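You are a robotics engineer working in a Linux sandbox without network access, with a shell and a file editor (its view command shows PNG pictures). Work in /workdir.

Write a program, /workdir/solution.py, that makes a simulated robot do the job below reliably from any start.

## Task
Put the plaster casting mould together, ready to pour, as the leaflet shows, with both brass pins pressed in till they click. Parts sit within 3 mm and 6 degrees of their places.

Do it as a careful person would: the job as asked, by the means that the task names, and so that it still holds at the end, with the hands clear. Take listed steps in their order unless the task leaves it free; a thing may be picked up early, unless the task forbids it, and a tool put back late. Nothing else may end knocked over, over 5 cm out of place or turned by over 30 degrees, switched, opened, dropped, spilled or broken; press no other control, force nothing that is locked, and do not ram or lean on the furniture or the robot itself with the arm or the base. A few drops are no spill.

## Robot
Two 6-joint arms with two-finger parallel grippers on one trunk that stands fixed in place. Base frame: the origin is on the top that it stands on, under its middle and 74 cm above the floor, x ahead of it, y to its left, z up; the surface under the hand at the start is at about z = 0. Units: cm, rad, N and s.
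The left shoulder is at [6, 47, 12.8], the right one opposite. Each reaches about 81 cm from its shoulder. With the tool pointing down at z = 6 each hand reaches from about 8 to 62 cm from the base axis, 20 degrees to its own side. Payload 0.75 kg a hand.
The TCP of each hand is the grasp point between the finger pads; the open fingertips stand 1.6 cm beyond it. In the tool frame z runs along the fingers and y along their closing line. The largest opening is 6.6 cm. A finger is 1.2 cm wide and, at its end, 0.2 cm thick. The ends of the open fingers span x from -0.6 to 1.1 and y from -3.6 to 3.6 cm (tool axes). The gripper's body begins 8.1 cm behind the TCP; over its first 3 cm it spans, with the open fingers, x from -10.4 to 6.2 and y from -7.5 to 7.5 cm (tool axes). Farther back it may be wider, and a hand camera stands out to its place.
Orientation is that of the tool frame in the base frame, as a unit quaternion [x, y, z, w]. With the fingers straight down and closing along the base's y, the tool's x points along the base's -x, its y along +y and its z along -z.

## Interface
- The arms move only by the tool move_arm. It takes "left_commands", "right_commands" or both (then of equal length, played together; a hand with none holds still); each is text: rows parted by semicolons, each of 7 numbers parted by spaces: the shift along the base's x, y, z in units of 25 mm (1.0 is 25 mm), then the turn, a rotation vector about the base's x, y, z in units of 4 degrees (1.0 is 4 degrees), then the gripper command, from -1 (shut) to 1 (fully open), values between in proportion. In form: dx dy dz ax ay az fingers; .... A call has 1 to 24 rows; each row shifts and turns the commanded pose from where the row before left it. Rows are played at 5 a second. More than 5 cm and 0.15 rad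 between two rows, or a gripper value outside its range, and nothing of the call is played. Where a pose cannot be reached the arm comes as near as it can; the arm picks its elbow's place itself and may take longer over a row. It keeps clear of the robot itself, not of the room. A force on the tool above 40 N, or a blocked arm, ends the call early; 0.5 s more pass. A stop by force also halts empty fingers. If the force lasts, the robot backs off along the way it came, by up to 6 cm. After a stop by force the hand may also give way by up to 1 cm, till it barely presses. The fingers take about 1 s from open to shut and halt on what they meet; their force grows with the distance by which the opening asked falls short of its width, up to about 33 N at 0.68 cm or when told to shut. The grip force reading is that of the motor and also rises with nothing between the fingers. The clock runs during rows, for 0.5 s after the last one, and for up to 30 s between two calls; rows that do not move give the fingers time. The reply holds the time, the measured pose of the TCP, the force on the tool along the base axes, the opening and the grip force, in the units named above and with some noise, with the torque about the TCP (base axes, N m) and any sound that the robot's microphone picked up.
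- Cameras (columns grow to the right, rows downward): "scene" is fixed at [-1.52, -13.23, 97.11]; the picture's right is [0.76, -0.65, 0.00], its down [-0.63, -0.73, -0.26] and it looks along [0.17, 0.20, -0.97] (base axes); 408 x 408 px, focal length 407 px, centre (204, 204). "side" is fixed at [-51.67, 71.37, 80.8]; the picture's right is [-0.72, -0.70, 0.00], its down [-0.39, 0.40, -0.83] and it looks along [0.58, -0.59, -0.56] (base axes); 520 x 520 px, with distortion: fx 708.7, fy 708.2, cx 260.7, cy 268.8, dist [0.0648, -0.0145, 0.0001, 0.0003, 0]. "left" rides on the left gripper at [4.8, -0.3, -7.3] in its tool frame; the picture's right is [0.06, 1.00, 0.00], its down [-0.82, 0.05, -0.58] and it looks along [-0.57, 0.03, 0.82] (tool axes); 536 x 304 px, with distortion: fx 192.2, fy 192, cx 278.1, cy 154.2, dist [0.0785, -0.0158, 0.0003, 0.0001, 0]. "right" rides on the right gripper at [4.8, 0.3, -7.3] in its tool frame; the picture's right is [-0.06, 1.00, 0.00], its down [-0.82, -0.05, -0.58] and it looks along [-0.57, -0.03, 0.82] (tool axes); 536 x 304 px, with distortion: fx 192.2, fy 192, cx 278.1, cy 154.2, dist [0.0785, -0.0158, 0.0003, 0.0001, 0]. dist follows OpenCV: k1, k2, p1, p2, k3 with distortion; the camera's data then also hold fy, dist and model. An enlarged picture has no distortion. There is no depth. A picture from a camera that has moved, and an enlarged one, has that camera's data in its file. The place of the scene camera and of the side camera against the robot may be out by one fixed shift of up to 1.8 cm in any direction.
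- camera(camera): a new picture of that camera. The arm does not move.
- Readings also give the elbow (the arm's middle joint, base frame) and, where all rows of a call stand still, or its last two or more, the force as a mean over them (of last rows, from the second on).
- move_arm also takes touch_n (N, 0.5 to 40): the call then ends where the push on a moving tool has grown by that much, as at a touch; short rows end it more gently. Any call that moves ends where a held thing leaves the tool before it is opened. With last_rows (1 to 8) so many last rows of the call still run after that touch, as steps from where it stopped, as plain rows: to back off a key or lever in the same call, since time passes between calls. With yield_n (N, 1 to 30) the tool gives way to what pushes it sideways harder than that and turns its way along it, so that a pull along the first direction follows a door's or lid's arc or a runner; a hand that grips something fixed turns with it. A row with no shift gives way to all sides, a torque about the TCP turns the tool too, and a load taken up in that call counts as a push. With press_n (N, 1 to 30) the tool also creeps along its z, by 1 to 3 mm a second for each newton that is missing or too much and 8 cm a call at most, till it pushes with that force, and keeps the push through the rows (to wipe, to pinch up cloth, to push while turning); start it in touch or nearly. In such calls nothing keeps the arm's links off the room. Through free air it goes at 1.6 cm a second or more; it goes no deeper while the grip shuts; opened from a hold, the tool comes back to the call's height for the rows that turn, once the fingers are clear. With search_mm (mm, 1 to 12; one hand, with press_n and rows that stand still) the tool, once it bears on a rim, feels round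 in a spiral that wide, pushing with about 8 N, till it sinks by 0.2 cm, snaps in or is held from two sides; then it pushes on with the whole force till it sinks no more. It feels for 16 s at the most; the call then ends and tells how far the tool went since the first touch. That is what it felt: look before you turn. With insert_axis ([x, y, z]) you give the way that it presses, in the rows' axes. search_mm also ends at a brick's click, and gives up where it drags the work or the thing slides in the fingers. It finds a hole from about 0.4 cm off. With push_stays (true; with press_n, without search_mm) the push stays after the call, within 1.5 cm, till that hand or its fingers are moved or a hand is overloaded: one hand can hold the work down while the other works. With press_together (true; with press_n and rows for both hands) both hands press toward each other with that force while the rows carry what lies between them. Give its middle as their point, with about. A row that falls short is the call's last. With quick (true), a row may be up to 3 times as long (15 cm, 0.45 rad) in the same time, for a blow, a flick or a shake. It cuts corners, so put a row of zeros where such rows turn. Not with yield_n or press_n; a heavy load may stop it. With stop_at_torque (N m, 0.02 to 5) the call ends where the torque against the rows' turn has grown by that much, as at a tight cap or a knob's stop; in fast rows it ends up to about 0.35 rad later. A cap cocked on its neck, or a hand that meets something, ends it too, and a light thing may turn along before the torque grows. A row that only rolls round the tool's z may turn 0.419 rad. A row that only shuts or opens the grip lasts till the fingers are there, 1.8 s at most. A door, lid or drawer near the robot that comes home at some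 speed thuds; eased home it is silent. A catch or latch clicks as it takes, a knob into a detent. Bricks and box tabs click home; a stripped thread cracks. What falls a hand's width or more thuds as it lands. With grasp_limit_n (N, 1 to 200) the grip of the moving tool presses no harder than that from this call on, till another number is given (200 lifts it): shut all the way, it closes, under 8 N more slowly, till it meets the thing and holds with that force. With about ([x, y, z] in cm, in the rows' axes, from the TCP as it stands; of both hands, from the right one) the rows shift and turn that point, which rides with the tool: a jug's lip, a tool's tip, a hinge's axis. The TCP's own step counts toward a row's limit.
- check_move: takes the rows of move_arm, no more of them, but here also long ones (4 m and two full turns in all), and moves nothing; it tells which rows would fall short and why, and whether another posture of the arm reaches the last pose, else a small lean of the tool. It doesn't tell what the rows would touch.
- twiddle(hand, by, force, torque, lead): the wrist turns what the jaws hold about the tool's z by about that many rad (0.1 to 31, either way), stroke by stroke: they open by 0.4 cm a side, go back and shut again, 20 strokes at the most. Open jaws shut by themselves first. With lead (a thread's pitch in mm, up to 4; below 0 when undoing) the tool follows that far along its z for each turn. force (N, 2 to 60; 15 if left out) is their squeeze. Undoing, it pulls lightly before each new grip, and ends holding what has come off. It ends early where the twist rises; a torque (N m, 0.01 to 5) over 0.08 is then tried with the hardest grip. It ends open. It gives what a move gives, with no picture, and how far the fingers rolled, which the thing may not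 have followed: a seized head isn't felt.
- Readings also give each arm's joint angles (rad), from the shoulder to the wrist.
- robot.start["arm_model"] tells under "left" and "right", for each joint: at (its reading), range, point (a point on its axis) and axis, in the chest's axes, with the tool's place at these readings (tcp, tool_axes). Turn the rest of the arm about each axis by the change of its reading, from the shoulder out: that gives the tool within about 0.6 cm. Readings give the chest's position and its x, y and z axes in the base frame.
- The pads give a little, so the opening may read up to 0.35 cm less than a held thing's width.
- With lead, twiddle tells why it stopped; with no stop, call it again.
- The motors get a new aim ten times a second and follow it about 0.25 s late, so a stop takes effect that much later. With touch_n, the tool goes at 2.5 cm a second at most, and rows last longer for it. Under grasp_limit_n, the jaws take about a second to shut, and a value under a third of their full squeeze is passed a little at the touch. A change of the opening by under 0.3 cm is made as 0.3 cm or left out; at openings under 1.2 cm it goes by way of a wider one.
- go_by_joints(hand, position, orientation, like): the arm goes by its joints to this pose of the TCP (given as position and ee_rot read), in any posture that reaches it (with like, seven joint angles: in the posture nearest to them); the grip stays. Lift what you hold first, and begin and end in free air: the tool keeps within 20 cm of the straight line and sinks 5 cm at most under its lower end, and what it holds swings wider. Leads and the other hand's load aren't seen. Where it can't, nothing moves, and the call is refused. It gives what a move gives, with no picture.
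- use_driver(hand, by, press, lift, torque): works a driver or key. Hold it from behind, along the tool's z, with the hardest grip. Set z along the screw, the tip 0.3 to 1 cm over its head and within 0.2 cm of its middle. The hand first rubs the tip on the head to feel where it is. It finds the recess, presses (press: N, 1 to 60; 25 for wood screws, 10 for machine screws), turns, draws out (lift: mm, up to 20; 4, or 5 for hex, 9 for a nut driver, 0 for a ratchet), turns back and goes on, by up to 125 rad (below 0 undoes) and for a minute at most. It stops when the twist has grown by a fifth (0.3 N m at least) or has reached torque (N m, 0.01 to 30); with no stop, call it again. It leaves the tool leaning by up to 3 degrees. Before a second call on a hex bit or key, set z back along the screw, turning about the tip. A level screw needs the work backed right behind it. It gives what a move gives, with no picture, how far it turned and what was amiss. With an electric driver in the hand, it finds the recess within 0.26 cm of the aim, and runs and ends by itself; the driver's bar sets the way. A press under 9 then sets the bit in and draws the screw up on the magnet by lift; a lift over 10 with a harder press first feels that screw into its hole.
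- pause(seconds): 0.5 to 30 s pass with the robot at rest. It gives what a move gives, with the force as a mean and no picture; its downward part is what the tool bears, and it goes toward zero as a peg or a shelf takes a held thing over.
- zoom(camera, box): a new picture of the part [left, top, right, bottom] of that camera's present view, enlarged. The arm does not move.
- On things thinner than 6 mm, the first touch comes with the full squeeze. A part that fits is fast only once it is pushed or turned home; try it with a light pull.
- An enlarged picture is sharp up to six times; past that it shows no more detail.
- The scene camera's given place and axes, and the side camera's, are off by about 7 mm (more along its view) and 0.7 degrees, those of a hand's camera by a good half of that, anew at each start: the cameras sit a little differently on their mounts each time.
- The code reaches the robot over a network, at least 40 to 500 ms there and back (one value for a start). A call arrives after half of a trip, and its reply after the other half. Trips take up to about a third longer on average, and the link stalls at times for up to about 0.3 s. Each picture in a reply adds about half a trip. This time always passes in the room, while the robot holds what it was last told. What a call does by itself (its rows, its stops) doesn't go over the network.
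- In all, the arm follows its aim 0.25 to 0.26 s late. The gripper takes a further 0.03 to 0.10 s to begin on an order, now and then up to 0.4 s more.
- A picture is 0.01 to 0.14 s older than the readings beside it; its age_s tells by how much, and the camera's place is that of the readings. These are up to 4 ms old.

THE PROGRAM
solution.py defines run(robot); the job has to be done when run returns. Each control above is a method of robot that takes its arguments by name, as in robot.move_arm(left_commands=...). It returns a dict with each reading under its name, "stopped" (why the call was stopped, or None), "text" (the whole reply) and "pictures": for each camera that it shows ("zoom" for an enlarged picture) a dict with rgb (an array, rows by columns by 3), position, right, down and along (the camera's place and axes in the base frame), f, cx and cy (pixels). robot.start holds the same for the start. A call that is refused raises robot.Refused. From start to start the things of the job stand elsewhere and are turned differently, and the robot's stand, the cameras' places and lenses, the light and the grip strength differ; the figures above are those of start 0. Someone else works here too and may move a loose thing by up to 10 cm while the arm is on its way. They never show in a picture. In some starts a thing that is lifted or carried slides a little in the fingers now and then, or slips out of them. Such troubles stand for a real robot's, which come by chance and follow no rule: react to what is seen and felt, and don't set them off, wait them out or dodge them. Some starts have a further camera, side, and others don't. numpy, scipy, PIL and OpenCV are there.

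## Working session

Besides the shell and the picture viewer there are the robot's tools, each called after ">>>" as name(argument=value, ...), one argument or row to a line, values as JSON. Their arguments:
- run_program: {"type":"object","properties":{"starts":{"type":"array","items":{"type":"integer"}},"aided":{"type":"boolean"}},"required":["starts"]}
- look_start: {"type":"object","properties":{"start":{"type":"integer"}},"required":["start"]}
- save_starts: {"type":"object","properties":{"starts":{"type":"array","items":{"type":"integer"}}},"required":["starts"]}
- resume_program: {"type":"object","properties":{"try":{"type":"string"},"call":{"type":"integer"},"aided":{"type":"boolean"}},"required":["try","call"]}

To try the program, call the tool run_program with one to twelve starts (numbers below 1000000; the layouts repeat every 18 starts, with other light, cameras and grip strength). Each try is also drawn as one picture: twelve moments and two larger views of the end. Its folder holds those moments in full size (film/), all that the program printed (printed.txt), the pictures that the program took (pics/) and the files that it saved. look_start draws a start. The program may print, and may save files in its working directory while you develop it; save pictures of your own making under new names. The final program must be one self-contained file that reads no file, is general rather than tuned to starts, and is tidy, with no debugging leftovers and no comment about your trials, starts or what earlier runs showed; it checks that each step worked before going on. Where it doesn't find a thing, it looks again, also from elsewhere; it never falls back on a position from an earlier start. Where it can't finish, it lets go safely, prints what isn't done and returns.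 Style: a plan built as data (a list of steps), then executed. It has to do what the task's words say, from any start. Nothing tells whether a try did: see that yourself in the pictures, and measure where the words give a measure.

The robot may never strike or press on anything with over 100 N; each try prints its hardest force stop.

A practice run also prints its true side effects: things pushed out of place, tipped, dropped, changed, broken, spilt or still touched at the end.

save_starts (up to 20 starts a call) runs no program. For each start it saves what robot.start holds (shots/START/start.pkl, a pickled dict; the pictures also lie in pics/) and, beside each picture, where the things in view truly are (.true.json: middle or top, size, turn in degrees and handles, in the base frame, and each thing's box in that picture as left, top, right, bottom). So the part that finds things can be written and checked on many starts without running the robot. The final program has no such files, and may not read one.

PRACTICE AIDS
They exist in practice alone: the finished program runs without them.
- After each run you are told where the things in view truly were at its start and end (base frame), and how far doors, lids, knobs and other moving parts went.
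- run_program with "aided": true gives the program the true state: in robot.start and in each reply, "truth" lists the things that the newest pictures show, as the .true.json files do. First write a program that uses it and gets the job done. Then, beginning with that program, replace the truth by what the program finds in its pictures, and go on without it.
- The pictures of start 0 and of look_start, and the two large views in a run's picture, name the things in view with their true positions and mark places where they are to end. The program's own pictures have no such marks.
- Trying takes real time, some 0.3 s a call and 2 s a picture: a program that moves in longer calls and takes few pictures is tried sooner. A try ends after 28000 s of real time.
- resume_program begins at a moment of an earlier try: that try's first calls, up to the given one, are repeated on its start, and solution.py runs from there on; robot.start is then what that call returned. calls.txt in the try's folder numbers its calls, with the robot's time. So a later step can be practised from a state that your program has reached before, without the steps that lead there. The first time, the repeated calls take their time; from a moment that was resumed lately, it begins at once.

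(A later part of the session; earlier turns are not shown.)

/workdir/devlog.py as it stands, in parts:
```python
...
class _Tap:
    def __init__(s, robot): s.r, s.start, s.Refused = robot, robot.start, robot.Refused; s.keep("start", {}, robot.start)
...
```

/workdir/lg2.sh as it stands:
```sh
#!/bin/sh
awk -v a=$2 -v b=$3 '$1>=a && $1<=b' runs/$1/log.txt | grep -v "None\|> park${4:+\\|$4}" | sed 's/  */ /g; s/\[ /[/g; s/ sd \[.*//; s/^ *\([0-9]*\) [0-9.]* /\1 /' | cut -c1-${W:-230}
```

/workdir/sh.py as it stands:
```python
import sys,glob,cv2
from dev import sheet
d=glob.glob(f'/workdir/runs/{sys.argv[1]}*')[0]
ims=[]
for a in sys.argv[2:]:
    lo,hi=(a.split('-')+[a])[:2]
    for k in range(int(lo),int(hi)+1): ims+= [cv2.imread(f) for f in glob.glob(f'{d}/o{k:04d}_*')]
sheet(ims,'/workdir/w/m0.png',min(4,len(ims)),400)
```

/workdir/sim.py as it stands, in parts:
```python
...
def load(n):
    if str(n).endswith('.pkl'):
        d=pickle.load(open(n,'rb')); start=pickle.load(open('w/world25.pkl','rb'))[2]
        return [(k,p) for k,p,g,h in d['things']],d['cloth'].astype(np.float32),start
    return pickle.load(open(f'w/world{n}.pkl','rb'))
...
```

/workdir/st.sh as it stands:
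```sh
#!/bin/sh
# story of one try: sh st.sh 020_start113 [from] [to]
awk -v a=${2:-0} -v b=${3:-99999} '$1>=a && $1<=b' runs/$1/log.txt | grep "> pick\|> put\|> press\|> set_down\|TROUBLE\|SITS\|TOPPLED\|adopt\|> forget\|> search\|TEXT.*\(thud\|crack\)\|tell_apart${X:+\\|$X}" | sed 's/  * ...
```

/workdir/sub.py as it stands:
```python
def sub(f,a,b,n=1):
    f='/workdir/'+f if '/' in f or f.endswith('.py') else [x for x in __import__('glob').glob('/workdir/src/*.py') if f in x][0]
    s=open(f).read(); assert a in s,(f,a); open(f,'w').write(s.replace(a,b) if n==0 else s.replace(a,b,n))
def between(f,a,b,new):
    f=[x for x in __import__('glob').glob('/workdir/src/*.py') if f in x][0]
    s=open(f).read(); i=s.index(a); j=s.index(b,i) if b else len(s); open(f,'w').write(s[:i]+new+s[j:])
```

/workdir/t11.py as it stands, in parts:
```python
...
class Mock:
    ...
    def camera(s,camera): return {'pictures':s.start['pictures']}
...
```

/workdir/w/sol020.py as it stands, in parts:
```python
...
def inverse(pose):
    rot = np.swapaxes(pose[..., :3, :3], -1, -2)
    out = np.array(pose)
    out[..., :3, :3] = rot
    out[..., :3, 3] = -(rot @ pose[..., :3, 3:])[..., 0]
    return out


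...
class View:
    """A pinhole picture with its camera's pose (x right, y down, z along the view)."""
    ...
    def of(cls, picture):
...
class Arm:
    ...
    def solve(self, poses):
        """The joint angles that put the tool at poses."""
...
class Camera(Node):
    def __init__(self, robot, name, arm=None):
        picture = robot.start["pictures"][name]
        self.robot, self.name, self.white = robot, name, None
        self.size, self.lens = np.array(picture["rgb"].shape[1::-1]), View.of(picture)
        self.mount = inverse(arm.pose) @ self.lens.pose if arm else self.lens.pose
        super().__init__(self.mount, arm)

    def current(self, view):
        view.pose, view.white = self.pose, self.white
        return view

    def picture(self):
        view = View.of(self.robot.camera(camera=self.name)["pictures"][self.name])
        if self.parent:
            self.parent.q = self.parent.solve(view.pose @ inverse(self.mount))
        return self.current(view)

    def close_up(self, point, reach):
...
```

```bash
cd /workdir && cat > e1.py <<'EOF'
from sub import *
sub('50_','''        view = View.of(self.robot.camera(camera=self.name)["pictures"][self.name])
        if self.parent:
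            self.parent.q = self.parent.solve(view.pose @ inverse(self.mount))
        return self.current(view)
''','''        return self.current(View.of(self.robot.camera(camera=self.name)["pictures"][self.name]))
''')
sub('50_','''        self.mount = inverse(arm.pose) @ self.lens.pose if arm else self.lens.pose
        super().__init__(self.mount, arm)
''','''        super().__init__(inverse(arm.pose) @ self.lens.pose if arm else self.lens.pose, arm)
''')
EOF
python3 e1.py; grep -n "mount" src/*.py devlog.py sim.py; sh st.sh 020_start119; grep -n "Traceback" -A40 runs/020_start115/log.txt | grep -v "\^\|in g$\|r = f(" | cut -c1-170 | tail -32
```

```text
15 adopt foot@[15.9 -2.2 2.2] tilt 0
15 adopt board@[19.8 -2.2 1.5] tilt 1
15 adopt funnel@[36. -11.3 2.2] tilt 66
15 adopt half@[22.1 -22.8 6.2] tilt 1
15 adopt half@[18.7 28.3 6.6] tilt 0
15 adopt collar@[34.7 -23.8 2.6] tilt 18
15 tell_apart scene clamp@[2.8 25.9 0.8] [-0.98 0.2 -0. ] -> [-0.98 0.2 -0. ] 
15 adopt clamp@[2.8 25.9 0.8] tilt 90
15 tell_apart scene clamp@[33.3 23.9 2.4] [0.01 0. 1. ] -> [0.01 0. 1. ] 
15 adopt clamp@[33.3 23.9 2.4] tilt 0
15 adopt pin@[8.3 -11.7 0.9] tilt 91
16 adopt pin@[34.1 -0.6 0.6] tilt 90
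45 (pin@[7.3 -12.4 2.2] cost 10.2 right lean 60 w1.2 stop P([28.4 -20.7 1.8]
49 (pin@[33.4 -1.5 0.6] cost 10.9 left lean 90 w4.0 stop P([20.8 14.4 1.8]
68 > set_down left 12 poses
81 (pin@[22.9 14.4 1.8] cost 1.8 left lean 47 w1.2 )
103 > put left G([15.56 2.89 2.63])
138 SITS first pin [-0.1 0.4 5. ] 0.1deg TRUE [0. 0. 6.] t1
138 > press pin@[15.5 2.8 5.1]
155 TROUBLE the left arm  3 (left hand): the force on the tool passed its limit at 40 N 
169 > press pin@[15.5 2.8 5.1]
191 SITS first pin [0.2 -0. 0.2] 0.1deg TRUE [0. 0. -0.] t1
191 (pin@[7.5 -12.4 1.8] cost 12.2 right lean 61 w1.2 stop P([27.1 -32.6 1.8]
211 > set_down right 6 poses
227 (pin@[25.4 -31.4 1.8] cost 2.1 right lean 47 w1.2 )
244 > put right G([15.45 -7.89 2.6 ])
272 SITS second pin [-0. 0.5 4.5] 0.1deg TRUE [0. -1. 5.] t179
272 > press pin@[15.4 -7.9 5. ]
292 SITS second pin [-0.3 -0.7 0.3] 0.3deg TRUE [0. -1. 0.] t178
292 (half@[18.2 27.5 6.3] cost 2.3 left lean 30 w5.2 )
311 > put left G([15.43 -2.51 3.99])
347 SITS first half [-0.4 0.6 -0.1] 0.4deg TRUE [-1. 1. -0.] t0
347 (half@[20.9 -23.6 6.3] cost 1.3 right lean 40 w5.2 )
362 > put right G([15.42 -2.5 3.99])
399 SITS second half [0.7 -0.8 0.3] 0.5deg TRUE [1. -2. 0.] t0
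399 (clamp@[32.3 22.7 3.2] cost 4.7 left lean 28 w3.1 )
418 > put left G([10.27 -2.42 5.71])
453 SITS first clamp [1.6 -1.7 0.3] 1.1deg TRUE [1. -2. 1.] t0
453 > press clamp@[10.4 -2.3 7.7]
461 TROUBLE the right arm  6 (right hand): the force on the tool passed its limit at 46 N 
464 TROUBLE the right arm  8 (right hand): the held thing left the tool
476 > forget half@[15.5 -5.9 9.1]
476 > forget half@[15.4 1.1 9.1]
476 > forget clamp@[10.4 -2.3 7.7]
476 adopt half@[14.7 -8.6 9.4] tilt 1
476 adopt half@[33.4 -3.1 2.6] tilt 113
476 tell_apart scene clamp@[15.7 -2.6 6.2] [-0.93 -0.32 -0.19] -> [-0.21 -0.03 0.98] ambiguous
476 adopt clamp@[15.7 -2.6 6.2] tilt 12
476 (half@[14.8 -8.6 9.2] cost 2.7 right lean 40 w5.2 )
492 > put right G([15.44 -2.46 3.99])
526 SITS first half [0.5 -2.3 -0. ] 0.3deg TRUE [14. -30. -0.] t0
526 TROUBLE no way was found to bring the second half
539 > forget foot@[15.4 -2.5 2.6]
539 > forget pin@[15.4 -7.9 4.6]
539 > forget clamp@[15.6 -2.5 7.2]
539 adopt foot@[12.6 -3.8 2.7] tilt 0
539 adopt half@[15.6 1.1 9.6] tilt 1
544 tell_apart scene clamp@[23.1 -1.2 2.3] [0.05 -1. -0.04] -> [0.05 -1. -0.04] ambiguous
544 adopt clamp@[23.1 -1.2 2.3] tilt 92
544 adopt pin@[12.2 1.7 4.6] tilt 1
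544 adopt pin@[13. -9.2 4.6] tilt 1
544 > press pin@[12.2 1.7 4.6]
575 SITS first pin [0.3 -0.3 0.2] 0.3deg TRUE [0. 1. 0.] t1
575 > press pin@[12.4 1.7 4.6]
599 SITS first pin [0.1 -0.4 0.2] 0.1deg TRUE [0. 0. 0.] t1
599 > press pin@[13. -9.2 4.6]
624 SITS second pin [-0.2 -0.1 0. ] 0.4deg TRUE [-0. -0. 0.] t180
624 > press pin@[12.9 -9.2 4.6]
642 TROUBLE the right arm  3 (right hand): the force on the tool passed its limit at 41 N 
656 > forget half@[15.6 1.1 9.3]
656 adopt half@[14.5 0.1 9.4] tilt 1
656 (half@[14.6 0.1 9.2] cost 2.4 right lean 70 w5.2 )
672 > put right G([12.61 -3.76 3.98])
711 SITS first half [0.7 0.1 -0.1] 0.5deg TRUE [0. 1. -0.] t0
711 TROUBLE no way was found to bring the second half
723 > forget clamp@[22.9 -1.2 2.7]
727 tell_apart scene clamp@[16.9 -2.7 12.6] [-0.07 1. -0.02] -> [-0.07 1. -0.02] ambiguous
727 adopt clamp@[16.9 -2.7 12.6] tilt 91
727 TROUBLE no way was found to bring the second half
737 TROUBLE no way was found to bring the second half
747 TROUBLE no way was found to bring the second half
757 TROUBLE no way was found to bring the second half
767 TROUBLE no way was found to bring the second half
664: 787 1411.3 Traceback (most recent call last):
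665-  File "solution.py", line 2452, in run
666-    try: _run(_Tap(robot))
668-  File "solution.py", line 2322, in run
669-    job.carry_out()
671-  File "solution.py", line 2301, in carry_out
672-    self.advance(self.left_to_do()[0])
677-  File "solution.py", line 2279, in advance
678-    self.bring(step)
680-  File "solution.py", line 2260, in bring
681-    worker.put(transfer.arm, goal)
686-  File "solution.py", line 2071, in put
687-    self.inspect(arm, thing)
692-  File "solution.py", line 2116, in inspect
693-    if world.has_toppled(arm.camera, view, thing.kind, thing.pose, [thing]):
695-  File "solution.py", line 2407, in _to
696-    r = _topple(self, *a)
697-  File "solution.py", line 1325, in has_toppled
698-    lying, _ = identify(view, kind, spot, [rest for rest in kind.rests if rest[0][2] > -0.9],
700-                        self.screens(camera, [*without, self.board, self.foot]))
702-  File "solution.py", line 2412, in identify
703-    r = _identify(views, kind, spot, *a); _log("identify", kind.name, np.round(spot, 1), f"{r[0]:.2f}"); return r
704-  File "solution.py", line 736, in identify
```

```bash
cd /workdir && sh lg2.sh 020_start119 138 156;  sh lg2.sh 020_start119 444 465; grep -n "Traceback" -A60 runs/020_start115/log.txt | grep -v "\^" | cut -c1-170 | tail -14; sh lg2.sh 020_start115 778 788 | tail -22
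```

```text
138 o72 side foot True q0.78 seen0.98 d0 mm [-0. 0. 0.] deg [-0. 0.1 -0. ]
138 o73 side pin True q0.90 seen0.80 d6 mm [0.4 0.1 1.6] deg [-0. -0.1 -0.8]
138 SITS first pin [-0.1 0.4 5. ] 0.1deg TRUE [0. 0. 6.] t1 footerr [5. -1. 0.]
138 > advance first pin
138 > press pin@[15.5 2.8 5.1]
138 > travel left P([15.7 2.8 12.2] z[-0.17 0. -0.98] x[-0.98 0. 0.17])
140 jaws 4.00 -> 4.0
141 o74 left foot True q0.93 seen0.82 d0 mm [0.1 -0.3 0.4] deg [-0.1 -0.1 0. ]
141 o75 left pin True q0.73 seen0.79 d0 mm [0. -0.2 0.1] deg [0. 0. -0.]
142 jaws 0.00 -> 0.0
144 settle 2 calls miss mm [0.7 0.4 -0.4] 0.4deg
155 TEXT stopped in row 3 (left hand): the force on the tool passed its limit at 40 N (the readings are from after the stop); the commanded pose is now the measured one
155 TROUBLE the left arm was stopped: stopped in row 3 (left hand): the force on the tool passed its limit at 40 N (the readings are from after the stop); the commanded pose is now the measured one
155 > take_stock
155 > get_clear right
155 > get_clear left
444 push 1.07 lim 5 -> 1.01 0,1,-2.5|-0,-1,1 0,-0,-5.0|0,-1,2 0,-0,-7.9|1,-2,2 0,-0,-10.1|0,-2,2
444 > let_go left foot@[15.4 -2.5 2.6]
445 jaws 4.00 -> 4.06
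447 > inspect left clamp@[10.3 -2.4 10.2]
447 > travel left P([15.1 -2.4 15.4] z[-0.64 0. -0.77] x[-0.77 0. 0.64])
450 jaws 6.60 -> 6.56
451 o183 left foot True q0.96 seen0.11 d5 mm [-0.6 -1.7 0.6] deg [-0.4 0.1 -0. ]
451 o184 left half True q0.46 seen0.97 d1 mm [0.2 -0.2 0. ] deg [-0. 0.1 -0. ]
451 o185 left half True q0.52 seen0.98 d2 mm [0.3 0.3 0.1] deg [0.1 0. 0.1]
451 o186 left clamp True q0.80 seen1.00 d1 mm [0.8 0.2 -0.5] deg [0. -0.1 -0.1]
451 o186 left pin True q0.67 seen0.13 d0 mm [-0.3 -0.1 0.3] deg [-0. 0. -0.]
451 o186 left pin True q0.45 seen0.08 d0 mm [-0.1 -0. 0. ] deg [-0. -0. 0.]
451 o187 left clamp True q0.83 seen0.67 d2 mm [1.1 0.7 -0.5] deg [-0. -0. 0.2]
451 identify clamp [11.4 -2.3 10.4] 0.49
452 o188 scene foot True q0.90 seen0.26 d1 mm [-0. -0.3 0.1] deg [-0. -0. 0.1]
452 o189 scene clamp True q0.84 seen1.00 d2 mm [0.7 0.3 0.9] deg [0.1 0.3 -0.6]
453 o190 side foot True q0.77 seen0.25 d1 mm [-0. -0.2 -0.1] deg [-0.1 -0. 0. ]
453 o191 side clamp True q0.84 seen0.77 d1 mm [-0.1 0.2 0.2] deg [0.2 0.3 -0.5]
453 SITS first clamp [1.6 -1.7 0.3] 1.1deg TRUE [1. -2. 1.] t0 footerr [4. 0. -0.]
453 > advance first clamp
453 > press clamp@[10.4 -2.3 7.7]
453 > travel right P([10.8 -3.1 14.6] z[-0.23 0.53 -0.82] x[-0.19 0.8 0.57])
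458 jaws 4.00 -> 4.06
459 o191 right foot True q0.47 seen0.05 d1 mm [-0.7 -1. -0.6] deg [-0.2 0.1 0.2]
459 o192 right clamp False q0.09 seen0.93 d11 mm [-2.8 -0.1 1. ] deg [0. 0.2 0.3]
460 jaws 0.00 -> 3.22
461 TEXT stopped in row 6 (right hand): the force on the tool passed its limit at 46 N (the readings are from after the stop); the commanded pose is now the measured one
461 TROUBLE the right arm was stopped: stopped in row 6 (right hand): the force on the tool passed its limit at 46 N (the readings are from after the stop); the commanded pose is now the measured one
461 > take_stock
461 > get_clear right
463 > get_clear left
463 > survey
464 TEXT stopped in row 8 (right hand): the held thing left the tool; the commanded pose is now the measured one
464 TROUBLE the right arm was stopped: stopped in row 8 (right hand): the held thing left the tool; the commanded pose is now the measured one
464 > take_stock
464 > get_clear right
465 > get_clear left
465 > survey
711-    source = self.cut(self.project(point) - half / scale, self.project(point) + half / scale, scale)
712-  File "solution.py", line 421, in cut
713-    rgb = cv2.resize(self.rgb[low[1]:high[1], low[0]:high[0]], None, fx=scale, fy=scale,
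714-                     interpolation=cv2.INTER_AREA if scale < 1 else cv2.INTER_CUBIC)
715-cv2.error: OpenCV(4.12.0) /io/opencv/modules/imgproc/src/resize.cpp:4214: error: (-215:Assertion failed) !dsize.empty() in function 'resize'
716-
717-
718- 787 1411.3 END foot@[55.3 -7.1  2.6] 
719- 787 1411.3 END board@[51.2 -7.   1.9] 
720- 787 1411.3 END leaflet@[25.7 -1.9 13.2] [ 4.68 27.47 -0.04]
721- 787 1411.3 END funnel@[40.9  8.5  3.6] 
722- 787 1411.3 END half@[55.3 -3.6  9.1] [ 0.04 -0.    2.8 ]
723- 787 1411.3 END half@[ 55.3 -10.6   9.1] [ 0.03 -0.01  2.79]
724- 787 1411.3 END collar@[52.4  6.9  2.8] 
778 settle 8 calls miss mm [-0.7 0.7 -1.8] 0.5deg
778 HELD clamp right true-believed [-2. -1.4 0.3] ray [0.05 0.95 0.32] closing [-1. 0.01 -0.01] tilt 1 vs 0.3 axis [0.01 -0. 1. ]
782 push 1.02 lim 5 -> 1.04 0,0,1.1|-9,-3,1 0,-0,-4.1|-9,-3,3 1,0,-3.1|-4,-2,1 0,0,-10.4|-8,-3,2
782 > let_go right foot@[55.3 -7.1 2.6]
783 jaws 2.70 -> 2.73
785 > inspect right clamp@[60.4 -7. 10.1]
786 jaws 6.60 -> 6.56
787 o288 right half True q0.81 seen0.50 d2 mm [-0.5 -0.1 -0.2] deg [-0.1 0.1 0.1]
787 o289 right clamp True q0.78 seen0.16 d12 mm [1.2 1. -0. ] deg [0.1 -0.3 0.2]
787 o290 right clamp True q0.80 seen0.62 d4 mm [-2.2 0.1 0.6] deg [-0. -0. -1.3]
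787 Traceback (most recent call last):
787 END foot@[55.3 -7.1 2.6] 
787 END board@[51.2 -7. 1.9] 
787 END leaflet@[25.7 -1.9 13.2] [4.68 27.47 -0.04]
787 END funnel@[40.9 8.5 3.6] 
787 END half@[55.3 -3.6 9.1] [0.04 -0. 2.8 ]
787 END half@[55.3 -10.6 9.1] [0.03 -0.01 2.79]
787 END collar@[52.4 6.9 2.8] 
787 END clamp@[60.3 -7.1 7.8] [0.03 -4.99 4.61]
787 END clamp@[50.1 -7.1 7.8] [-0.08 5.19 4.59]
787 END pin@[55.3 -1.7 4.6] [5.44 -0.01 1.42]
787 END pin@[55.2 -12.5 4.6] [-5.39 -0. 1.4 ]
```

```bash
cd /workdir && cat > t33.py <<'EOF'
import pickle,sys,numpy as np
np.set_printoptions(precision=2,suppress=True,linewidth=200)
rec=pickle.load(open(f'runs/{sys.argv[1]}/rec.pkl','rb')); h=sys.argv[4]; kind=sys.argv[5] if len(sys.argv)>5 else None
for k in range(int(sys.argv[2]),int(sys.argv[3])+1):
    n,kw,r=rec[k]
    T=r.get('truth') or []; T=T['things'] if isinstance(T,dict) else T
    tr=[(t['centre'],t['tilt']) for t in T if kind and kind in t['name']]
    if f'{h}_position' in r: print(k,r[f'{h}_position'],np.round(r.get(f'{h}_mean force',r[f'{h}_ft_force'])),r[f'{h}_gripper_width'],r[f'{h}_grip_force'],len(kw.get(f'{h}_commands','').split(';')),tr,[l for l in r['text'].splitlines() if 'heard' in l or 'stopped' in l])
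    else: print(k,n,tr)
EOF
python3 t33.py 020_start119 144 156 left pin | cut -c1-150; grep -h "lim 33" runs/020_*/log.txt | sed 's/  */ /g' | awk '{n=NF; printf "%s %s %s %s %s | %s %s %s\n",$1,$4,$8,$9,n,$(n-3),$(n-2),$(n-1)}'
```

```text
144 [15.8, 3.84, 9.06] [ 2. -7. -1.] 0.0 21.9 3 [([7.0, -12.4, 1.8], 90), ([15.0, 2.9, 5.2], 1)] []
145 [15.84, 3.9, 8.79] [ 0. -2.  2.] 0.0 21.7 3 [([7.0, -12.4, 1.8], 90), ([15.0, 2.9, 5.2], 0)] []
146 [15.9, 3.84, 8.77] [-1.  1.  5.] 0.0 22.0 3 [([7.0, -12.4, 1.8], 90), ([15.0, 2.9, 5.2], 1)] []
147 [15.93, 3.72, 8.72] [ 1. -2. 10.] 0.0 22.6 3 [([7.0, -12.4, 1.8], 90), ([15.0, 2.8, 5.1], 3)] []
148 [15.96, 3.73, 8.71] [ 1. -1. 13.] 0.0 21.8 3 [([7.0, -12.4, 1.8], 90), ([15.0, 2.8, 5.1], 3)] []
149 [16.01, 3.78, 8.66] [ 1. -1. 17.] 0.0 21.7 3 [([7.0, -12.4, 1.8], 90), ([15.0, 2.8, 5.1], 3)] []
150 [16.09, 3.83, 8.63] [ 0. -0. 20.] 0.0 21.5 3 [([7.0, -12.4, 1.8], 90), ([15.1, 2.9, 5.0], 4)] []
151 [16.14, 3.87, 8.58] [ 1. -1. 23.] 0.0 21.8 3 [([7.0, -12.4, 1.8], 90), ([15.1, 2.9, 5.0], 4)] []
152 [16.16, 3.87, 8.56] [ 2. -3. 28.] 0.0 22.5 3 [([7.0, -12.4, 1.8], 90), ([15.1, 2.9, 5.0], 5)] []
153 [16.17, 3.88, 8.54] [ 1. -2. 31.] 0.0 22.1 3 [([7.0, -12.4, 1.8], 90), ([15.1, 2.9, 5.0], 5)] []
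154 [16.19, 3.91, 8.53] [-0.  1. 31.] 0.0 21.7 3 [([7.0, -12.4, 1.8], 90), ([15.1, 2.9, 5.0], 5)] []
155 [16.26, 3.89, 8.56] [ 1. -2. 39.] 0.02 0.9 3 [([7.0, -12.4, 1.8], 90), ([15.1, 2.9, 5.0], 3)] ['stopped in row 3 (left hand): the force on the too
156 [17.06, 3.67, 13.57] [-0.  0. -4.] 0.0 0.0 9 [([7.0, -12.4, 1.8], 90), ([15.1, 2.9, 5.0], 2)] []
112 2.15 1.51 CLICK 20 | 1,1,-11.3|-1,4,12 1,1,-11.4|-1,3,13 2,1,-15.1|0,-2,13
216 1.58 0.91 CLICK 17 | -0,1,-4.9|1,1,11 -0,1,-5.0|1,1,12 -0,0,-9.1|1,1,12
296 1.63 0.96 CLICK 17 | -1,-3,-5.4|1,-4,13 -1,-2,-5.6|0,-1,13 -1,-1,-9.6|1,-2,15
432 1.65 0.92 CLICK 18 | -1,1,-4.3|2,1,24 -1,1,-4.5|1,1,25 -0,-1,-9.2|2,2,23
163 1.66 0.99 CLICK 17 | 1,1,-6.0|0,2,12 1,1,-6.1|-0,-0,12 1,0,-9.9|1,3,11
277 2.12 1.22 CLICK 18 | -3,-0,-7.6|0,1,10 -3,-0,-9.0|0,0,13 -2,-2,-12.2|1,1,10
224 1.61 0.71 CLICK 18 | -1,2,-2.9|-3,-3,18 -1,2,-3.2|-2,-2,20 -1,1,-7.1|2,1,24
343 1.74 1.08 CLICK 17 | -1,-0,-6.8|-1,-1,11 -1,0,-6.9|1,0,12 -1,0,-10.8|2,1,14
304 1.56 0.76 CLICK 16 | -1,1,-2.6|1,1,8 -1,1,-3.1|-3,-3,10 -2,0,-7.6|1,1,13
428 1.76 1.11 CLICK 17 | -2,1,-6.9|-1,-1,9 -2,1,-7.0|-1,-1,10 -2,1,-11.1|1,1,13
106 2.15 1.41 CLICK 19 | -0,-0,-9.6|1,-1,11 -0,-1,-9.8|1,-1,12 -0,1,-14.1|1,-1,13
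176 1.79 0.95 CLICK 19 | 2,1,-5.6|0,-1,12 2,2,-5.9|1,3,16 2,1,-9.5|0,2,14
218 1.67 1.01 CLICK 17 | -0,1,-5.5|-1,1,11 0,1,-5.8|4,4,15 -1,1,-10.1|-0,0,17
342 1.56 0.76 CLICK 15 | 2,2,-2.8|6,5,9 1,1,-3.4|4,3,12 -1,-0,-7.6|-1,0,11
185 1.60 0.83 CLICK 19 | 0,0,-4.5|0,1,11 0,0,-4.8|1,-2,14 -1,0,-8.3|0,-3,14
286 1.55 0.75 CLICK 18 | 2,1,-3.4|1,3,16 2,1,-3.5|1,1,19 2,-1,-7.5|1,2,20
567 1.10 0.42 0,0,-2.8|1,-1,3 20 | 2,0,-4.0|-0,1,27 2,0,-4.1|1,0,31 2,0,-4.2|0,2,34
592 1.12 0.30 0,-1,-2.0|-1,-1,3 20 | 2,-1,-3.1|-1,-1,29 2,-1,-3.2|-1,0,33 3,-0,-3.0|-0,-1,35
618 1.11 0.37 -1,-1,-2.4|0,1,2 19 | -1,0,-3.6|1,1,28 -0,0,-3.7|2,1,33 -0,0,-3.7|2,1,35
176 2.14 0.78 1,0,-2.6|-0,-1,3 23 | 2,-1,-7.6|-1,3,26 2,-1,-7.7|-0,-1,32 2,-1,-7.8|-1,2,35
202 1.55 0.34 -1,-0,-1.2|2,-4,6 21 | -0,0,-3.0|1,-2,31 -0,0,-3.2|1,-2,33 -0,0,-3.4|-1,1,37
224 1.45 0.66 CLICK 20 | -0,-1,-2.6|1,-2,26 0,-0,-2.9|1,-2,29 -1,1,-6.6|1,-4,30
113 1.57 0.83 CLICK 16 | -0,-0,-3.7|-0,0,11 -1,0,-4.1|0,-1,12 0,1,-8.3|0,-2,13
219 1.59 0.78 CLICK 19 | 3,0,-4.0|1,1,22 3,0,-4.1|1,-0,24 2,-0,-7.8|0,-1,24
115 1.65 0.75 CLICK 15 | 1,-1,-3.6|6,-6,11 1,-1,-3.6|2,-3,10 0,0,-7.5|-3,4,11
326 2.10 1.32 CLICK 20 | 2,-1,-8.5|2,1,13 2,-1,-9.1|2,2,15 1,-1,-13.2|2,1,17
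132 1.72 0.99 CLICK 15 | -1,1,-5.0|0,1,9 -1,1,-5.3|1,-2,10 -2,3,-9.9|0,-1,9
316 1.59 0.04 -1,1,-0.1|0,2,19 15 | -1,1,-0.3|-1,-0,29 -1,1,-0.3|-1,0,33 -1,1,-0.4|-1,1,36
338 1.10 -0.00 0,0,0.0|0,-14,30 11 | -0.00 0,0,0.0|0,-14,30 0,0,0.0|1,-13,32
360 1.12 -0.00 -0,0,0.0|-2,-9,29 11 | -0.00 -0,0,0.0|-2,-9,29 -0,0,0.0|-3,-8,33
434 1.10 -0.00 -0,0,0.0|-0,-6,26 13 | 0,0,0.1|0,-7,29 0,0,0.1|0,-6,33 1,0,0.0|0,-7,35
522 1.58 0.44 CLICK 13 | 0,0,-0.3|-1,-2,15 0,0,-0.6|0,-1,17 -0,-1,-4.4|1,-2,14
```

```bash
cd /workdir && sh st.sh 020_start124 15 560; sh lg2.sh 020_start124 150 175 foot
```

```text
46 (pin@[20. -14.9 1.8] cost 1.9 left lean 61 w1.2 )
52 (pin@[20.8 -24.3 1.8] cost 2.2 right lean 61 w1.2 )
58 (pin@[19.9 -14.9 1.8] cost 3.1 left lean 70 w1.2 )
83 > put left G([15.05 3.23 2.62])
114 SITS first pin [0.5 0.2 6.2] 0.2deg TRUE [0. 0. 6.] t180
114 > press pin@[14.8 3.2 5.2]
138 SITS first pin [1. 0.7 0.2] 0.5deg TRUE [1. 0. -0.] t178
138 (pin@[21.4 -24.5 1.8] cost 2.4 right lean 61 w1.2 )
153 TROUBLE the fingers did not get the pin
162 > forget pin@[21.4 -24.6 1.7]
162 adopt pin@[20.7 -24.4 1. ] tilt 92
162 (pin@[20.5 -24.2 1.8] cost 4.9 right lean 61 w1.2 )
176 TROUBLE the fingers did not get the pin
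185 > forget pin@[21.2 -24.5 1.8]
185 adopt pin@[20.7 -24.3 1. ] tilt 89
185 (pin@[20.5 -24.2 1.8] cost 7.2 right lean 60 w1.2 )
201 TROUBLE the fingers did not get the pin
210 > forget pin@[21.3 -24.6 1.8]
210 adopt pin@[20.7 -24.4 1. ] tilt 89
210 (pin@[20.5 -24.2 1.8] cost 8.0 right lean 90 w4.0 stop P([24.5 -30.3 1.8]
229 > set_down right 9 poses
243 (pin@[22.9 -29.1 1.8] cost 2.0 right lean 47 w1.2 )
263 > put right G([14.88 -7.65 2.61])
300 SITS second pin [-0.1 0.3 4.9] 0.2deg TRUE [0. -0. 5.] t1
300 > press pin@[14.9 -7.7 5.1]
322 SITS second pin [0.5 -1.7 -0.4] 0.2deg TRUE [1. -0. 0.] t1
322 > press pin@[15.2 -7.6 4.6]
344 SITS second pin [2.6 -1.4 0.1] 0.2deg TRUE [1. -0. 0.] t2
344 > press pin@[15.2 -7.4 4.6]
366 SITS second pin [4.1 -1.9 -0. ] 0.3deg TRUE [0. -1. 0.] t2
366 (pin@[15.3 -7.2 4.6] cost 0.4 right lean 10 w1.2 )
382 > put right G([15.04 -7.6 2.6 ])
386 TROUBLE the foot is not where it was thought to be
386 > set_down right
388 TROUBLE the right arm  5 (right hand): the force on the tool passed its limit at 47 N 
389 > set_down right
391 TROUBLE the right arm  5 (right hand): the force on the tool passed its limit at 46 N 
392 > set_down right
394 TROUBLE the right arm  5 (right hand): the force on the tool passed its limit at 42 N 
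395 > set_down right
415 > forget foot@[15. -2.2 2.6]
415 > forget funnel@[14.8 -14.8 3.7]
415 > forget half@[12. -26.6 6.2]
415 > forget pin@[15. 3.3 4.6]
415 > forget pin@[22.1 -29.2 3.2]
415 adopt foot@[20.8 -24.6 2.6] tilt 0
415 adopt funnel@[10.6 -19.6 2.6] tilt 64
415 adopt half@[10.8 -26.8 6.2] tilt 0
415 adopt pin@[20. -19.2 4.6] tilt 0
416 adopt pin@[21.5 -31.4 4.1] tilt 91
416 > press pin@[20. -19.2 4.6]
440 SITS first pin [0.7 -0.4 0.2] 0.6deg TRUE [1. -0. 0.] t179
440 > press pin@[20.1 -19.1 4.6]
452 TROUBLE the right arm  3 (right hand): the force on the tool passed its limit at 41 N 
462 (pin@[21.5 -31.1 4.5] cost 2.0 right lean 47 w1.2 )
484 > put right G([21.71 -29.78 2.56])
510 SITS second pin [0.2 0.1 4.8] 0.0deg TRUE [0. -0. 5.] t0
510 > press pin@[21.7 -29.6 5. ]
528 SITS second pin [0.1 0.3 -0. ] 0.1deg TRUE [0. -0. 0.] t1
528 (half@[11.1 -26.7 6.3] cost 0.0 right lean 10 w5.2 )
545 > put right G([21.26 -24.22 3.98])
153 push 1.37 lim 4 -> 0.42 -1,-0,-2.4|0,-0,2 -1,-1,-3.8|2,2,7 -1,-1,-3.8|4,3,11 -1,-1,-3.8|5,4,15 -2,-1,-3.7|-1,-1,2
153 jaws 2.12 -> 2.12
153 TROUBLE the fingers did not get the pin
153 > take_stock
153 > get_clear right
154 > get_clear left
154 > survey
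162 o104 scene funnel True q0.85 seen1.00 d0 mm [0.1 -0.1 -0. ] deg [0.1 0. -0. ]
162 o105 scene half True q0.65 seen1.00 d1 mm [-0.3 -0.4 -0.1] deg [0. -0.1 0.1]
162 o106 scene half True q0.58 seen1.00 d0 mm [-0.1 -0. -0.1] deg [-0.1 0. -0. ]
162 o107 scene collar True q0.83 seen1.00 d0 mm [0.2 0.1 0.1] deg [0. -0. -0.1]
162 o108 scene clamp True q0.78 seen1.00 d0 mm [0.1 0.1 -0.1] deg [-0.1 0. 0. ]
162 o109 scene clamp True q0.80 seen1.00 d0 mm [0.1 -0.2 -0.1] deg [0. -0.1 -0. ]
162 o110 scene pin False q0.05 seen1.00 d0 mm [-0.1 0.1 -0.1] deg [0. -0. -0.1]
162 o111 scene pin True q0.68 seen0.66 d0 mm [0. 0. -0.] deg [-0. 0. 0.1]
162 > forget pin@[21.4 -24.6 1.7]
162 identify pin [20.6 -24.1 0.8] 0.76
162 o112 scene pin True q0.78 seen1.00 d0 mm [0.6 -0.5 -2. ] deg [-0.1 0.1 0.1]
162 adopt pin@[20.7 -24.4 1. ] tilt 92
162 > advance second pin
162 > make_sure pin@[20.5 -24.2 1.8]
162 > pick T(pin@[20.5 -24.2 1.8] cost 4.9 right lean 61 w1.2 )
162 > travel right P([23.5 -21.2 7.1] z[-0.35 -0.34 -0.87] x[-0.62 -0.61 0.49])
164 jaws 6.60 -> 6.61
165 o113 fingers 0.69 w6.61 [-0.2 0.4 -0.2] offsets [5. -38. 20. 10. -39. 35.]
165 o114 right pin True q0.80 seen1.00 d14 mm [7.8 -4.3 -4. ] deg [-0.5 -1.1 -0.1]
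165 o115 right funnel True q0.52 seen0.84 d0 mm [-0.3 -0.1 0.2] deg [-0.1 0.1 0.1]
165 o116 right collar False q0.11 seen0.75 d1 mm [-0. -0.8 -0.1] deg [-0.1 0. -0.2]
166 o117 side collar True q0.62 seen0.69 d0 mm [-0.2 -0.1 0.2] deg [0.1 0. -0.2]
167 jaws 2.10 -> 2.07
169 settle 2 calls miss mm [-0.5 -0.5 -0.6] 0.2deg
170 o118 right pin True q0.76 seen1.00 d4 mm [-0.3 0.1 -0.3] deg [0. 0.1 -2.4]
171 settle 1 calls miss mm [0.1 0.6 0.9] 0.3deg
```

```bash
cd /workdir && W=150 sh lg2.sh 020_start124 16 58 "travel\|jaws\|q0.[0-9]* seen0.[0-4]" | head -90; python3 t33.py 020_start124 140 153 right pin | cut -c1-120; grep -h "fingers" runs/020_start124/log.txt | grep offsets| sed 's/  */ /g' | cut -c1-120
```

```text
18 o13 fingers 0.95 w3.49 [-0. -0. 0.3] offsets [-9. -9. -5. 7. -5. 69.]
18 o14 left foot True q0.80 seen0.95 d5 mm [2.7 1.3 -3.1] deg [0.2 -1.1 0.5]
18 o15 left funnel True q0.91 seen1.00 d2 mm [-0.8 -0.1 -1.1] deg [0.9 -0.5 -0.3]
18 o17 left clamp True q0.85 seen1.00 d1 mm [0.5 -0. -0.7] deg [-0.1 0.3 0.4]
18 o18 left pin True q0.75 seen1.00 d0 mm [0.3 -0.2 0.1] deg [0. -0. 0.1]
18 o19 left pin True q0.68 seen1.00 d0 mm [-0.1 0.3 -0.1] deg [0. 0. 0.1]
21 o20 fingers 0.90 w1.49 [-0. -0.1 0.3] offsets [-6. -10. -1. 24. -2. 66.]
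21 o21 left foot True q0.90 seen0.75 d0 mm [-1. -0.5 0.7] deg [-0.2 -0.1 -0.1]
21 o22 left funnel True q0.77 seen0.66 d0 mm [-0.1 -0.1 -0. ] deg [-0.1 -0. -0.1]
21 o23 left pin True q0.49 seen0.98 d1 mm [-0.5 0. -0.3] deg [0. 0. -0.2]
25 o24 fingers 0.94 w5.00 [-0.1 -0.1 -0.1] offsets [-7. -9. -0. 28. -3. 64.]
25 o25 left foot True q0.87 seen0.93 d3 mm [-0.8 0.2 1.4] deg [0.1 -0.1 0. ]
25 o26 left funnel True q0.79 seen0.98 d1 mm [-0.3 0.1 0.2] deg [-0. -0.4 -0.2]
25 o28 left clamp True q0.81 seen0.67 d0 mm [-0.1 -0.1 -0. ] deg [0.1 -0. 0.4]
25 o29 left pin True q0.84 seen1.00 d2 mm [0.6 -0.5 -0.1] deg [0.1 -0. -0.2]
25 > calibrate right
30 o30 fingers 0.84 w6.61 [1.7 -8.7 7.2] offsets [0. 0. 0. 0. 0. 0.]
30 o31 right foot True q0.81 seen1.00 d6 mm [1.3 -2.1 -14.4] deg [-1.2 0.2 1.7]
33 o32 fingers 0.73 w3.49 [0.6 1.1 0.1] offsets [-5. -25. -11. 6. 13. 21.]
37 o34 fingers 0.80 w1.49 [-1.6 0.2 0.1] offsets [-5. -24. -11. 7. 13. 19.]
37 o35 right foot True q0.76 seen0.97 d17 mm [-12.9 7.9 8.6] deg [0.9 0.5 2.6]
37 o37 right pin True q0.66 seen0.85 d0 mm [-0.2 0.4 -0.1] deg [0. 0.1 -0. ]
40 o38 fingers 0.75 w5.00 [0.4 0.4 0.3] offsets [-20. -31. 18. 31. -18. 1.]
40 o41 right half True q0.46 seen0.61 d11 mm [2.5 -2.1 -0.2] deg [-0.2 0.3 0.3]
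43 o43 fingers 0.76 w6.61 [1. -0.1 0. ] offsets [-10. -30. 13. 29. -34. 19.]
43 o44 right foot True q0.88 seen1.00 d5 mm [-1.2 -1.5 -2. ] deg [-0.2 0.2 -0. ]
43 o45 right funnel True q0.79 seen1.00 d7 mm [-0.2 1.1 -0.8] deg [0.2 0. -0.2]
43 o47 right pin True q0.66 seen1.00 d0 mm [-0.3 -0.1 -0.2] deg [-0. 0. -0.]
46 o48 fingers 0.75 w3.49 [-0.1 -0.2 0.3] offsets [-4. -35. 10. 20. -36. 27.]
46 o49 right foot True q0.78 seen0.87 d13 mm [0.2 -2.8 0.6] deg [-0.2 0.1 0.2]
46 o50 right funnel True q0.85 seen1.00 d4 mm [-0. -0.6 -0.2] deg [0.6 -0.4 -0.3]
46 o52 right clamp True q0.86 seen1.00 d0 mm [0.1 0.1 0.1] deg [0.2 0.1 0. ]
46 > advance first pin
46 > make_sure pin@[20.8 -24.3 1.8]
46 > make_sure pin@[20. -14.9 1.8]
46 > pick T(pin@[20. -14.9 1.8] cost 1.9 left lean 61 w1.2 )
52 o55 fingers 0.89 w6.61 [-0.1 0.1 -0.1] offsets [-13. -10. 9. 29. 4. 43.]
52 o56 left pin True q0.71 seen1.00 d3 mm [1.5 1.2 -1.1] deg [0.1 -0.1 0.8]
52 o58 left funnel True q0.89 seen0.95 d3 mm [0.8 0.4 0.2] deg [-0.1 -0.1 0.2]
52 > advance first pin
52 > make_sure pin@[20.8 -24.3 1.8]
52 > make_sure pin@[19.9 -14.9 1.8]
52 > pick T(pin@[20.8 -24.3 1.8] cost 2.2 right lean 61 w1.2 )
57 o59 fingers 0.68 w6.61 [-0.2 0.5 -0.3] offsets [4. -35. 15. 22. -42. 36.]
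57 o60 right pin True q0.80 seen1.00 d9 mm [5.8 -1.3 -5.2] deg [0.2 -0.6 0. ]
57 o61 right funnel True q0.50 seen0.67 d3 mm [-0.9 0.7 0.8] deg [0.1 0. -0.2]
57 o62 right collar False q0.18 seen0.87 d2 mm [0. -1. -0.8] deg [-0.2 -0.5 -0.1]
58 o63 side collar True q0.53 seen0.97 d2 mm [-4.6 15.5 -5.7] deg [1.1 0.2 0.2]
58 > advance first pin
58 > make_sure pin@[21.4 -24.4 1.8]
58 > make_sure pin@[19.9 -14.9 1.8]
58 > pick T(pin@[19.9 -14.9 1.8] cost 3.1 left lean 70 w1.2 )
140 [36.28, -61.74, 34.41] [-0. -0.  0.] 6.61 0.1 1 [([15.0, 3.0, 4.6], 178), ([20.8, -24.4, 1.8], 90)] []
141 [24.64, -22.09, 6.36] [1. 0. 2.] 6.61 0.0 24 [([15.0, 3.0, 4.6], 178), ([20.8, -24.4, 1.8], 90)] []
142 camera [([15.0, 3.0, 4.6], 178), ([20.8, -24.4, 1.8], 90)]
143 zoom [([15.0, 3.0, 4.6], 178), ([20.8, -24.4, 1.8], 90)]
144 [24.5, -22.15, 6.25] [ 0. -1.  1.] 2.12 0.1 4 [([15.0, 3.0, 4.6], 178), ([20.8, -24.4, 1.8], 90)] []
145 [23.59, -22.88, 4.59] [ 4.  4. -1.] 2.12 0.0 6 [([15.0, 3.0, 4.6], 178), ([20.8, -24.4, 1.8], 90)] []
146 camera [([15.0, 3.0, 4.6], 178), ([20.8, -24.4, 1.8], 90)]
147 [23.12, -23.38, 3.36] [1. 0. 2.] 2.12 0.1 3 [([15.0, 3.0, 4.6], 178), ([20.8, -24.4, 1.8], 90)] []
148 [23.1, -23.35, 3.3] [1. 0. 2.] 2.12 0.1 3 [([15.0, 3.0, 4.6], 178), ([20.8, -24.4, 1.8], 90)] []
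149 [23.05, -23.39, 3.06] [ 0. -0.  2.] 2.12 0.1 3 [([15.0, 3.0, 4.6], 178), ([20.8, -24.4, 1.8], 90)] []
150 [22.96, -23.42, 2.92] [2. 2. 7.] 2.12 0.1 3 [([15.0, 3.0, 4.6], 178), ([20.8, -24.4, 1.8], 90)] []
151 [22.96, -23.43, 2.92] [ 4.  3. 11.] 2.12 0.0 3 [([15.0, 3.0, 4.6], 178), ([20.8, -24.4, 1.8], 90)] []
152 [22.95, -23.44, 2.92] [ 5.  4. 15.] 2.12 0.3 3 [([15.0, 3.0, 4.6], 178), ([20.8, -24.4, 1.8], 90)] []
153 [22.94, -23.43, 2.93] [-1. -1.  2.] 2.12 0.0 3 [([15.0, 3.0, 4.6], 178), ([20.8, -24.4, 1.8], 90)] []
 14 43.1 o11 fingers 0.85 w6.61 [ 1.8 -4.8 -4.4] offsets [0. 0. 0. 0. 0. 0.]
 18 53.9 o13 fingers 0.95 w3.49 [-0. -0. 0.3] offsets [-9. -9. -5. 7. -5. 69.]
 21 61.2 o20 fingers 0.90 w1.49 [-0. -0.1 0.3] offsets [ -6. -10. -1. 24. -2. 66.]
 25 75.2 o24 fingers 0.94 w5.00 [-0.1 -0.1 -0.1] offsets [-7. -9. -0. 28. -3. 64.]
 30 92.9 o30 fingers 0.84 w6.61 [ 1.7 -8.7 7.2] offsets [0. 0. 0. 0. 0. 0.]
 33 99.8 o32 fingers 0.73 w3.49 [0.6 1.1 0.1] offsets [ -5. -25. -11. 6. 13. 21.]
 37 114.2 o34 fingers 0.80 w1.49 [-1.6 0.2 0.1] offsets [ -5. -24. -11. 7. 13. 19.]
 40 122.5 o38 fingers 0.75 w5.00 [0.4 0.4 0.3] offsets [-20. -31. 18. 31. -18. 1.]
 43 129.8 o43 fingers 0.76 w6.61 [ 1. -0.1 0. ] offsets [-10. -30. 13. 29. -34. 19.]
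 46 137.3 o48 fingers 0.75 w3.49 [-0.1 -0.2 0.3] offsets [ -4. -35. 10. 20. -36. 27.]
 52 158.1 o55 fingers 0.89 w6.61 [-0.1 0.1 -0.1] offsets [-13. -10. 9. 29. 4. 43.]
 57 177.7 o59 fingers 0.68 w6.61 [-0.2 0.5 -0.3] offsets [ 4. -35. 15. 22. -42. 36.]
 62 194.8 o64 fingers 0.89 w6.61 [-0.1 0. -0.1] offsets [ -8. -10. 8. 32. 4. 51.]
 142 345.1 o97 fingers 0.67 w6.61 [-0.2 0.4 -0.2] offsets [ 6. -38. 19. 18. -42. 34.]
 165 385.9 o113 fingers 0.69 w6.61 [-0.2 0.4 -0.2] offsets [ 5. -38. 20. 10. -39. 35.]
 188 428.0 o129 fingers 0.70 w6.61 [-0.2 0.3 -0.1] offsets [ 5. -39. 19. 10. -37. 37.]
 213 473.6 o145 fingers 0.80 w6.61 [0.4 0.5 0.4] offsets [ 5. -41. 19. 9. -36. 40.]
 248 543.1 o152 fingers 0.73 w6.59 [-0. -0.7 0.2] offsets [ 7. -43. 15. 7. -36. 40.]
 368 748.4 o211 fingers 0.73 w6.61 [0.4 0.3 0.1] offsets [ 8. -25. 2. 24. -25. 33.]
 465 924.2 o257 fingers 0.72 w6.61 [-0.2 0.1 0. ] offsets [ 8. -25. 3. 23. -8. 32.]
 530 1032.7 o298 fingers 0.72 w6.61 [ 0.1 0.2 -0.1] offsets [ 8. -15. -5. 30. -17. 25.]
 598 1150.7 o325 fingers 0.97 w6.61 [0.1 0.1 0.1] offsets [-19. -10. 8. 31. -3. 55.]
 633 1221.6 o330 fingers 0.68 w6.37 [-0.1 0.1 -0. ] offsets [ 1. -14. -9. 20. -8. 18.]
 695 1345.7 o356 fingers 0.63 w6.37 [-0.1 -0. -0.1] offsets [ 2. -10. -14. 16. -18. 24.]
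 755 1452.0 o382 fingers 0.91 w6.37 [-0.1 0.1 0.1] offsets [-22. -10. 9. 28. -5. 56.]
 793 1528.2 o386 fingers 0.72 w6.61 [ 0.1 0.1 -0.1] offsets [ -5. -8. -3. -2. -23. 22.]
 849 1622.8 o414 fingers 0.62 w6.55 [ 0. -0.1 -0. ] offsets [ 4. -13. -6. 18. -25. 23.]
 895 1697.1 o449 fingers 0.64 w6.61 [ 0.1 -0. -0.1] offsets [ -2. -9. -8. 7. -28. 17.]
```

```bash
cd /workdir && python3 sh.py 020_start124 11 30 32 34 38 59 97 113; grep -h " fingers " runs/0{19,20}_*/log.txt | grep "offsets \[ *0\. *0\. *0\. *0" | sed 's/  */ /g; s/offsets.*//' | cut -d' ' -f5- | tr '\n' ';'; for d in runs/0{19,20}_*; do echo $d $(grep -h " fingers " $d/log.txt | grep offsets | sed 's/  */ /g' | awk '{print $5}' | head -14 | tr '\n' ' '); done
```

```text
fingers 0.84 w6.59 [-1.1 3.8 2.7] ;fingers 0.86 w6.59 [-4.7 8.7 -9.3] ;fingers 0.80 w6.60 [-4.6 -7.7 -2.4] ;fingers 0.87 w6.60 [ -0.9 -10. -1.4] ;fingers 0.82 w6.60 [-4.3 -2.1 1.9] ;fingers 0.86 w6.60 [-3.6 3.2 -3. ] ;fingers 0.88 w6.60 [3. 1.8 1.7] ;fingers 0.87 w6.60 [-1.4 -2.3 -4.1] ;fingers 0.94 w6.60 [ 0.6 -0. -5.4] ;fingers 0.92 w6.60 [ 0.4 5.3 -1. ] ;fingers 0.90 w6.59 [ 1.8 -1.9 3.5] ;fingers 0.94 w6.59 [ 2.2 3.9 -0.5] ;fingers 0.88 w6.60 [1.3 3.7 5.6] ;fingers 0.85 w6.60 [ 2.9 1.6 -0.2] ;fingers 0.84 w6.59 [-3.5 -5. 0.7] ;fingers 0.83 w6.59 [4.8 0.7 1.8] ;fingers 0.84 w6.59 [4.1 5.6 2.6] ;fingers 0.86 w6.59 [-0.1 2.3 3.4] ;fingers 0.92 w6.60 [ 0.8 -3. 9.3] ;fingers 0.91 w6.60 [-0.9 1. -5.2] ;fingers 0.92 w6.60 [-4.9 -3.2 -1.8] ;fingers 0.86 w6.60 [0.3 2.6 1.8] ;fingers 0.96 w6.60 [0.5 2. 4.3] ;fingers 0.89 w6.60 [-1.7 0.6 2.9] ;fingers 0.79 w6.61 [0.1 3.2 2.6] ;fingers 0.86 w6.61 [1.5 2.7 3.6] ;fingers 0.91 w6.61 [3.3 3.4 0.5] ;fingers 0.85 w6.61 [2.9 0.5 0.6] ;fingers 0.91 w6.60 [-1.9 0.2 1. ] ;fingers 0.86 w6.60 [ 0.7 -3.1 4.9] ;fingers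 0.89 w6.61 [-0. -0.1 1.1] ;fingers 0.93 w6.61 [ 4.3 4.6 -1.3] ;fingers 0.91 w6.59 [ 0.6 -5.5 2. ] ;fingers 0.90 w6.59 [ 3.7 1.9 -1.1] ;fingers 0.87 w6.60 [ 1.7 -2.6 -0.9] ;fingers 0.82 w6.60 [-3.7 8.4 -2.3] ;fingers 0.90 w6.60 [-1.4 -3. -1. ] ;fingers 0.96 w6.60 [ 0.4 -2.9 -1.7] ;fingers 0.92 w6.60 [-6.6 -1.8 4.6] ;fingers 0.84 w6.60 [ 0.7 0.4 -4.1] ;fingers 0.85 w6.60 [ 0.6 3. -0.7] ;fingers 0.87 w6.59 [-0.9 0.1 -2.9] ;fingers 0.88 w6.59 [ 2.5 0.5 -3. ] ;fingers 0.86 w6.59 [-1.7 -1.8 -5.3] ;fingers 0.85 w6.59 [-2.6 4.6 -1.6] ;fingers 0.86 w6.59 [-2.5 -3.2 -1.2] ;fingers 0.94 w6.59 [-0.9 -1.4 -4.4] ;fingers 0.85 w6.61 [ 1.8 -4.8 -4.4] ;fingers 0.84 w6.61 [ 1.7 -8.7 7.2] ;runs/019_start10 0.84 0.92 0.92 0.92 0.86 0.89 0.93 0.95 0.89 0.96 0.85 0.90 0.92 0.94
runs/019_start11 0.80 0.90 0.92 0.92 0.87 0.92 0.88 0.95 0.90 0.81 0.96 0.94 0.95 0.83
runs/019_start12 0.82 0.85 0.85 0.85 0.86 0.93 0.89 0.94 0.93 0.90 0.85 0.88 0.94 0.89
runs/019_start13 0.88 0.96 0.93 0.94 0.87 0.91 0.92 0.93 0.90 0.89 0.92 0.86 0.89 0.93
runs/019_start14 0.94 0.90 0.91 0.91 0.92 0.90 0.91 0.93 0.97 0.97 0.91 0.88 0.96 0.86
runs/019_start15 0.90 0.83 0.79 0.89 0.94 0.87 0.91 0.91 0.94 0.86 0.89 0.95 0.92 0.97
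runs/019_start16 0.88 0.82 0.92 0.94 0.85 0.93 0.91 0.96 0.94 0.92 0.89 0.92 0.90 0.94
runs/019_start17 0.84 0.88 0.90 0.94 0.83 0.92 0.89 0.93 0.86 0.94 0.94 0.90 0.91 0.91
runs/019_start3 0.84 0.91 0.93 0.94 0.86 0.93 0.94 0.96 0.94 0.85 0.95 0.95 0.97 0.97
runs/019_start4 0.92 0.84 0.88 0.92 0.91 0.87 0.92 0.87 0.88 0.96 0.94 0.91 0.93 0.89
runs/019_start5 0.92 0.86 0.86 0.92 0.86 0.81 0.82 0.77 0.91 0.91 0.69 0.96 0.68 0.96
runs/019_start9 0.96 0.94 0.93 0.91 0.89 0.90 0.85 0.93 0.93 0.95 0.92 0.89 0.92 0.97
runs/020_start109 0.79 0.91 0.88 0.93 0.86 0.94 0.93 0.96 0.91 0.97 0.90 0.86 0.71 0.91
runs/020_start111 0.91 0.92 0.93 0.90 0.85 0.95 0.94 0.95 0.93 0.94 0.97 0.87 0.98 0.91
runs/020_start113 0.91 0.86 0.84 0.88 0.86 0.83 0.91 0.87 0.88 0.89 0.91 0.91 0.88 0.88
runs/020_start114 0.89 0.88 0.93 0.90 0.93 0.84 0.90 0.93 0.88 0.97 0.90 0.96 0.95 0.91
runs/020_start115 0.91 0.91 0.90 0.94 0.90 0.82 0.86 0.94 0.86 0.88 0.92 0.92 0.93 0.78
runs/020_start116 0.87 0.92 0.87 0.89 0.82 0.93 0.90 0.93 0.94 0.97 0.90 0.66 0.89 0.68
runs/020_start117 0.90 0.90 0.90 0.88 0.95 0.89 0.86 0.96 0.93 0.80 0.90 0.92 0.91 0.87
runs/020_start119 0.84 0.95 0.95 0.93 0.85 0.93 0.91 0.92 0.94 0.94 0.88 0.92 0.79 0.94
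runs/020_start120 0.87 0.85 0.85 0.84 0.88 0.92 0.89 0.91 0.92 0.89 0.91 0.90 0.90 0.90
runs/020_start121 0.86 0.93 0.94 0.94 0.85 0.90 0.93 0.91 0.89 0.84 0.81 0.87 0.83 0.92
runs/020_start123 0.86 0.81 0.80 0.89 0.94 0.88 0.92 0.95 0.95 0.96 0.89 0.86 0.94 0.86
runs/020_start124 0.85 0.95 0.90 0.94 0.84 0.73 0.80 0.75 0.76 0.75 0.89 0.68 0.89 0.67
```

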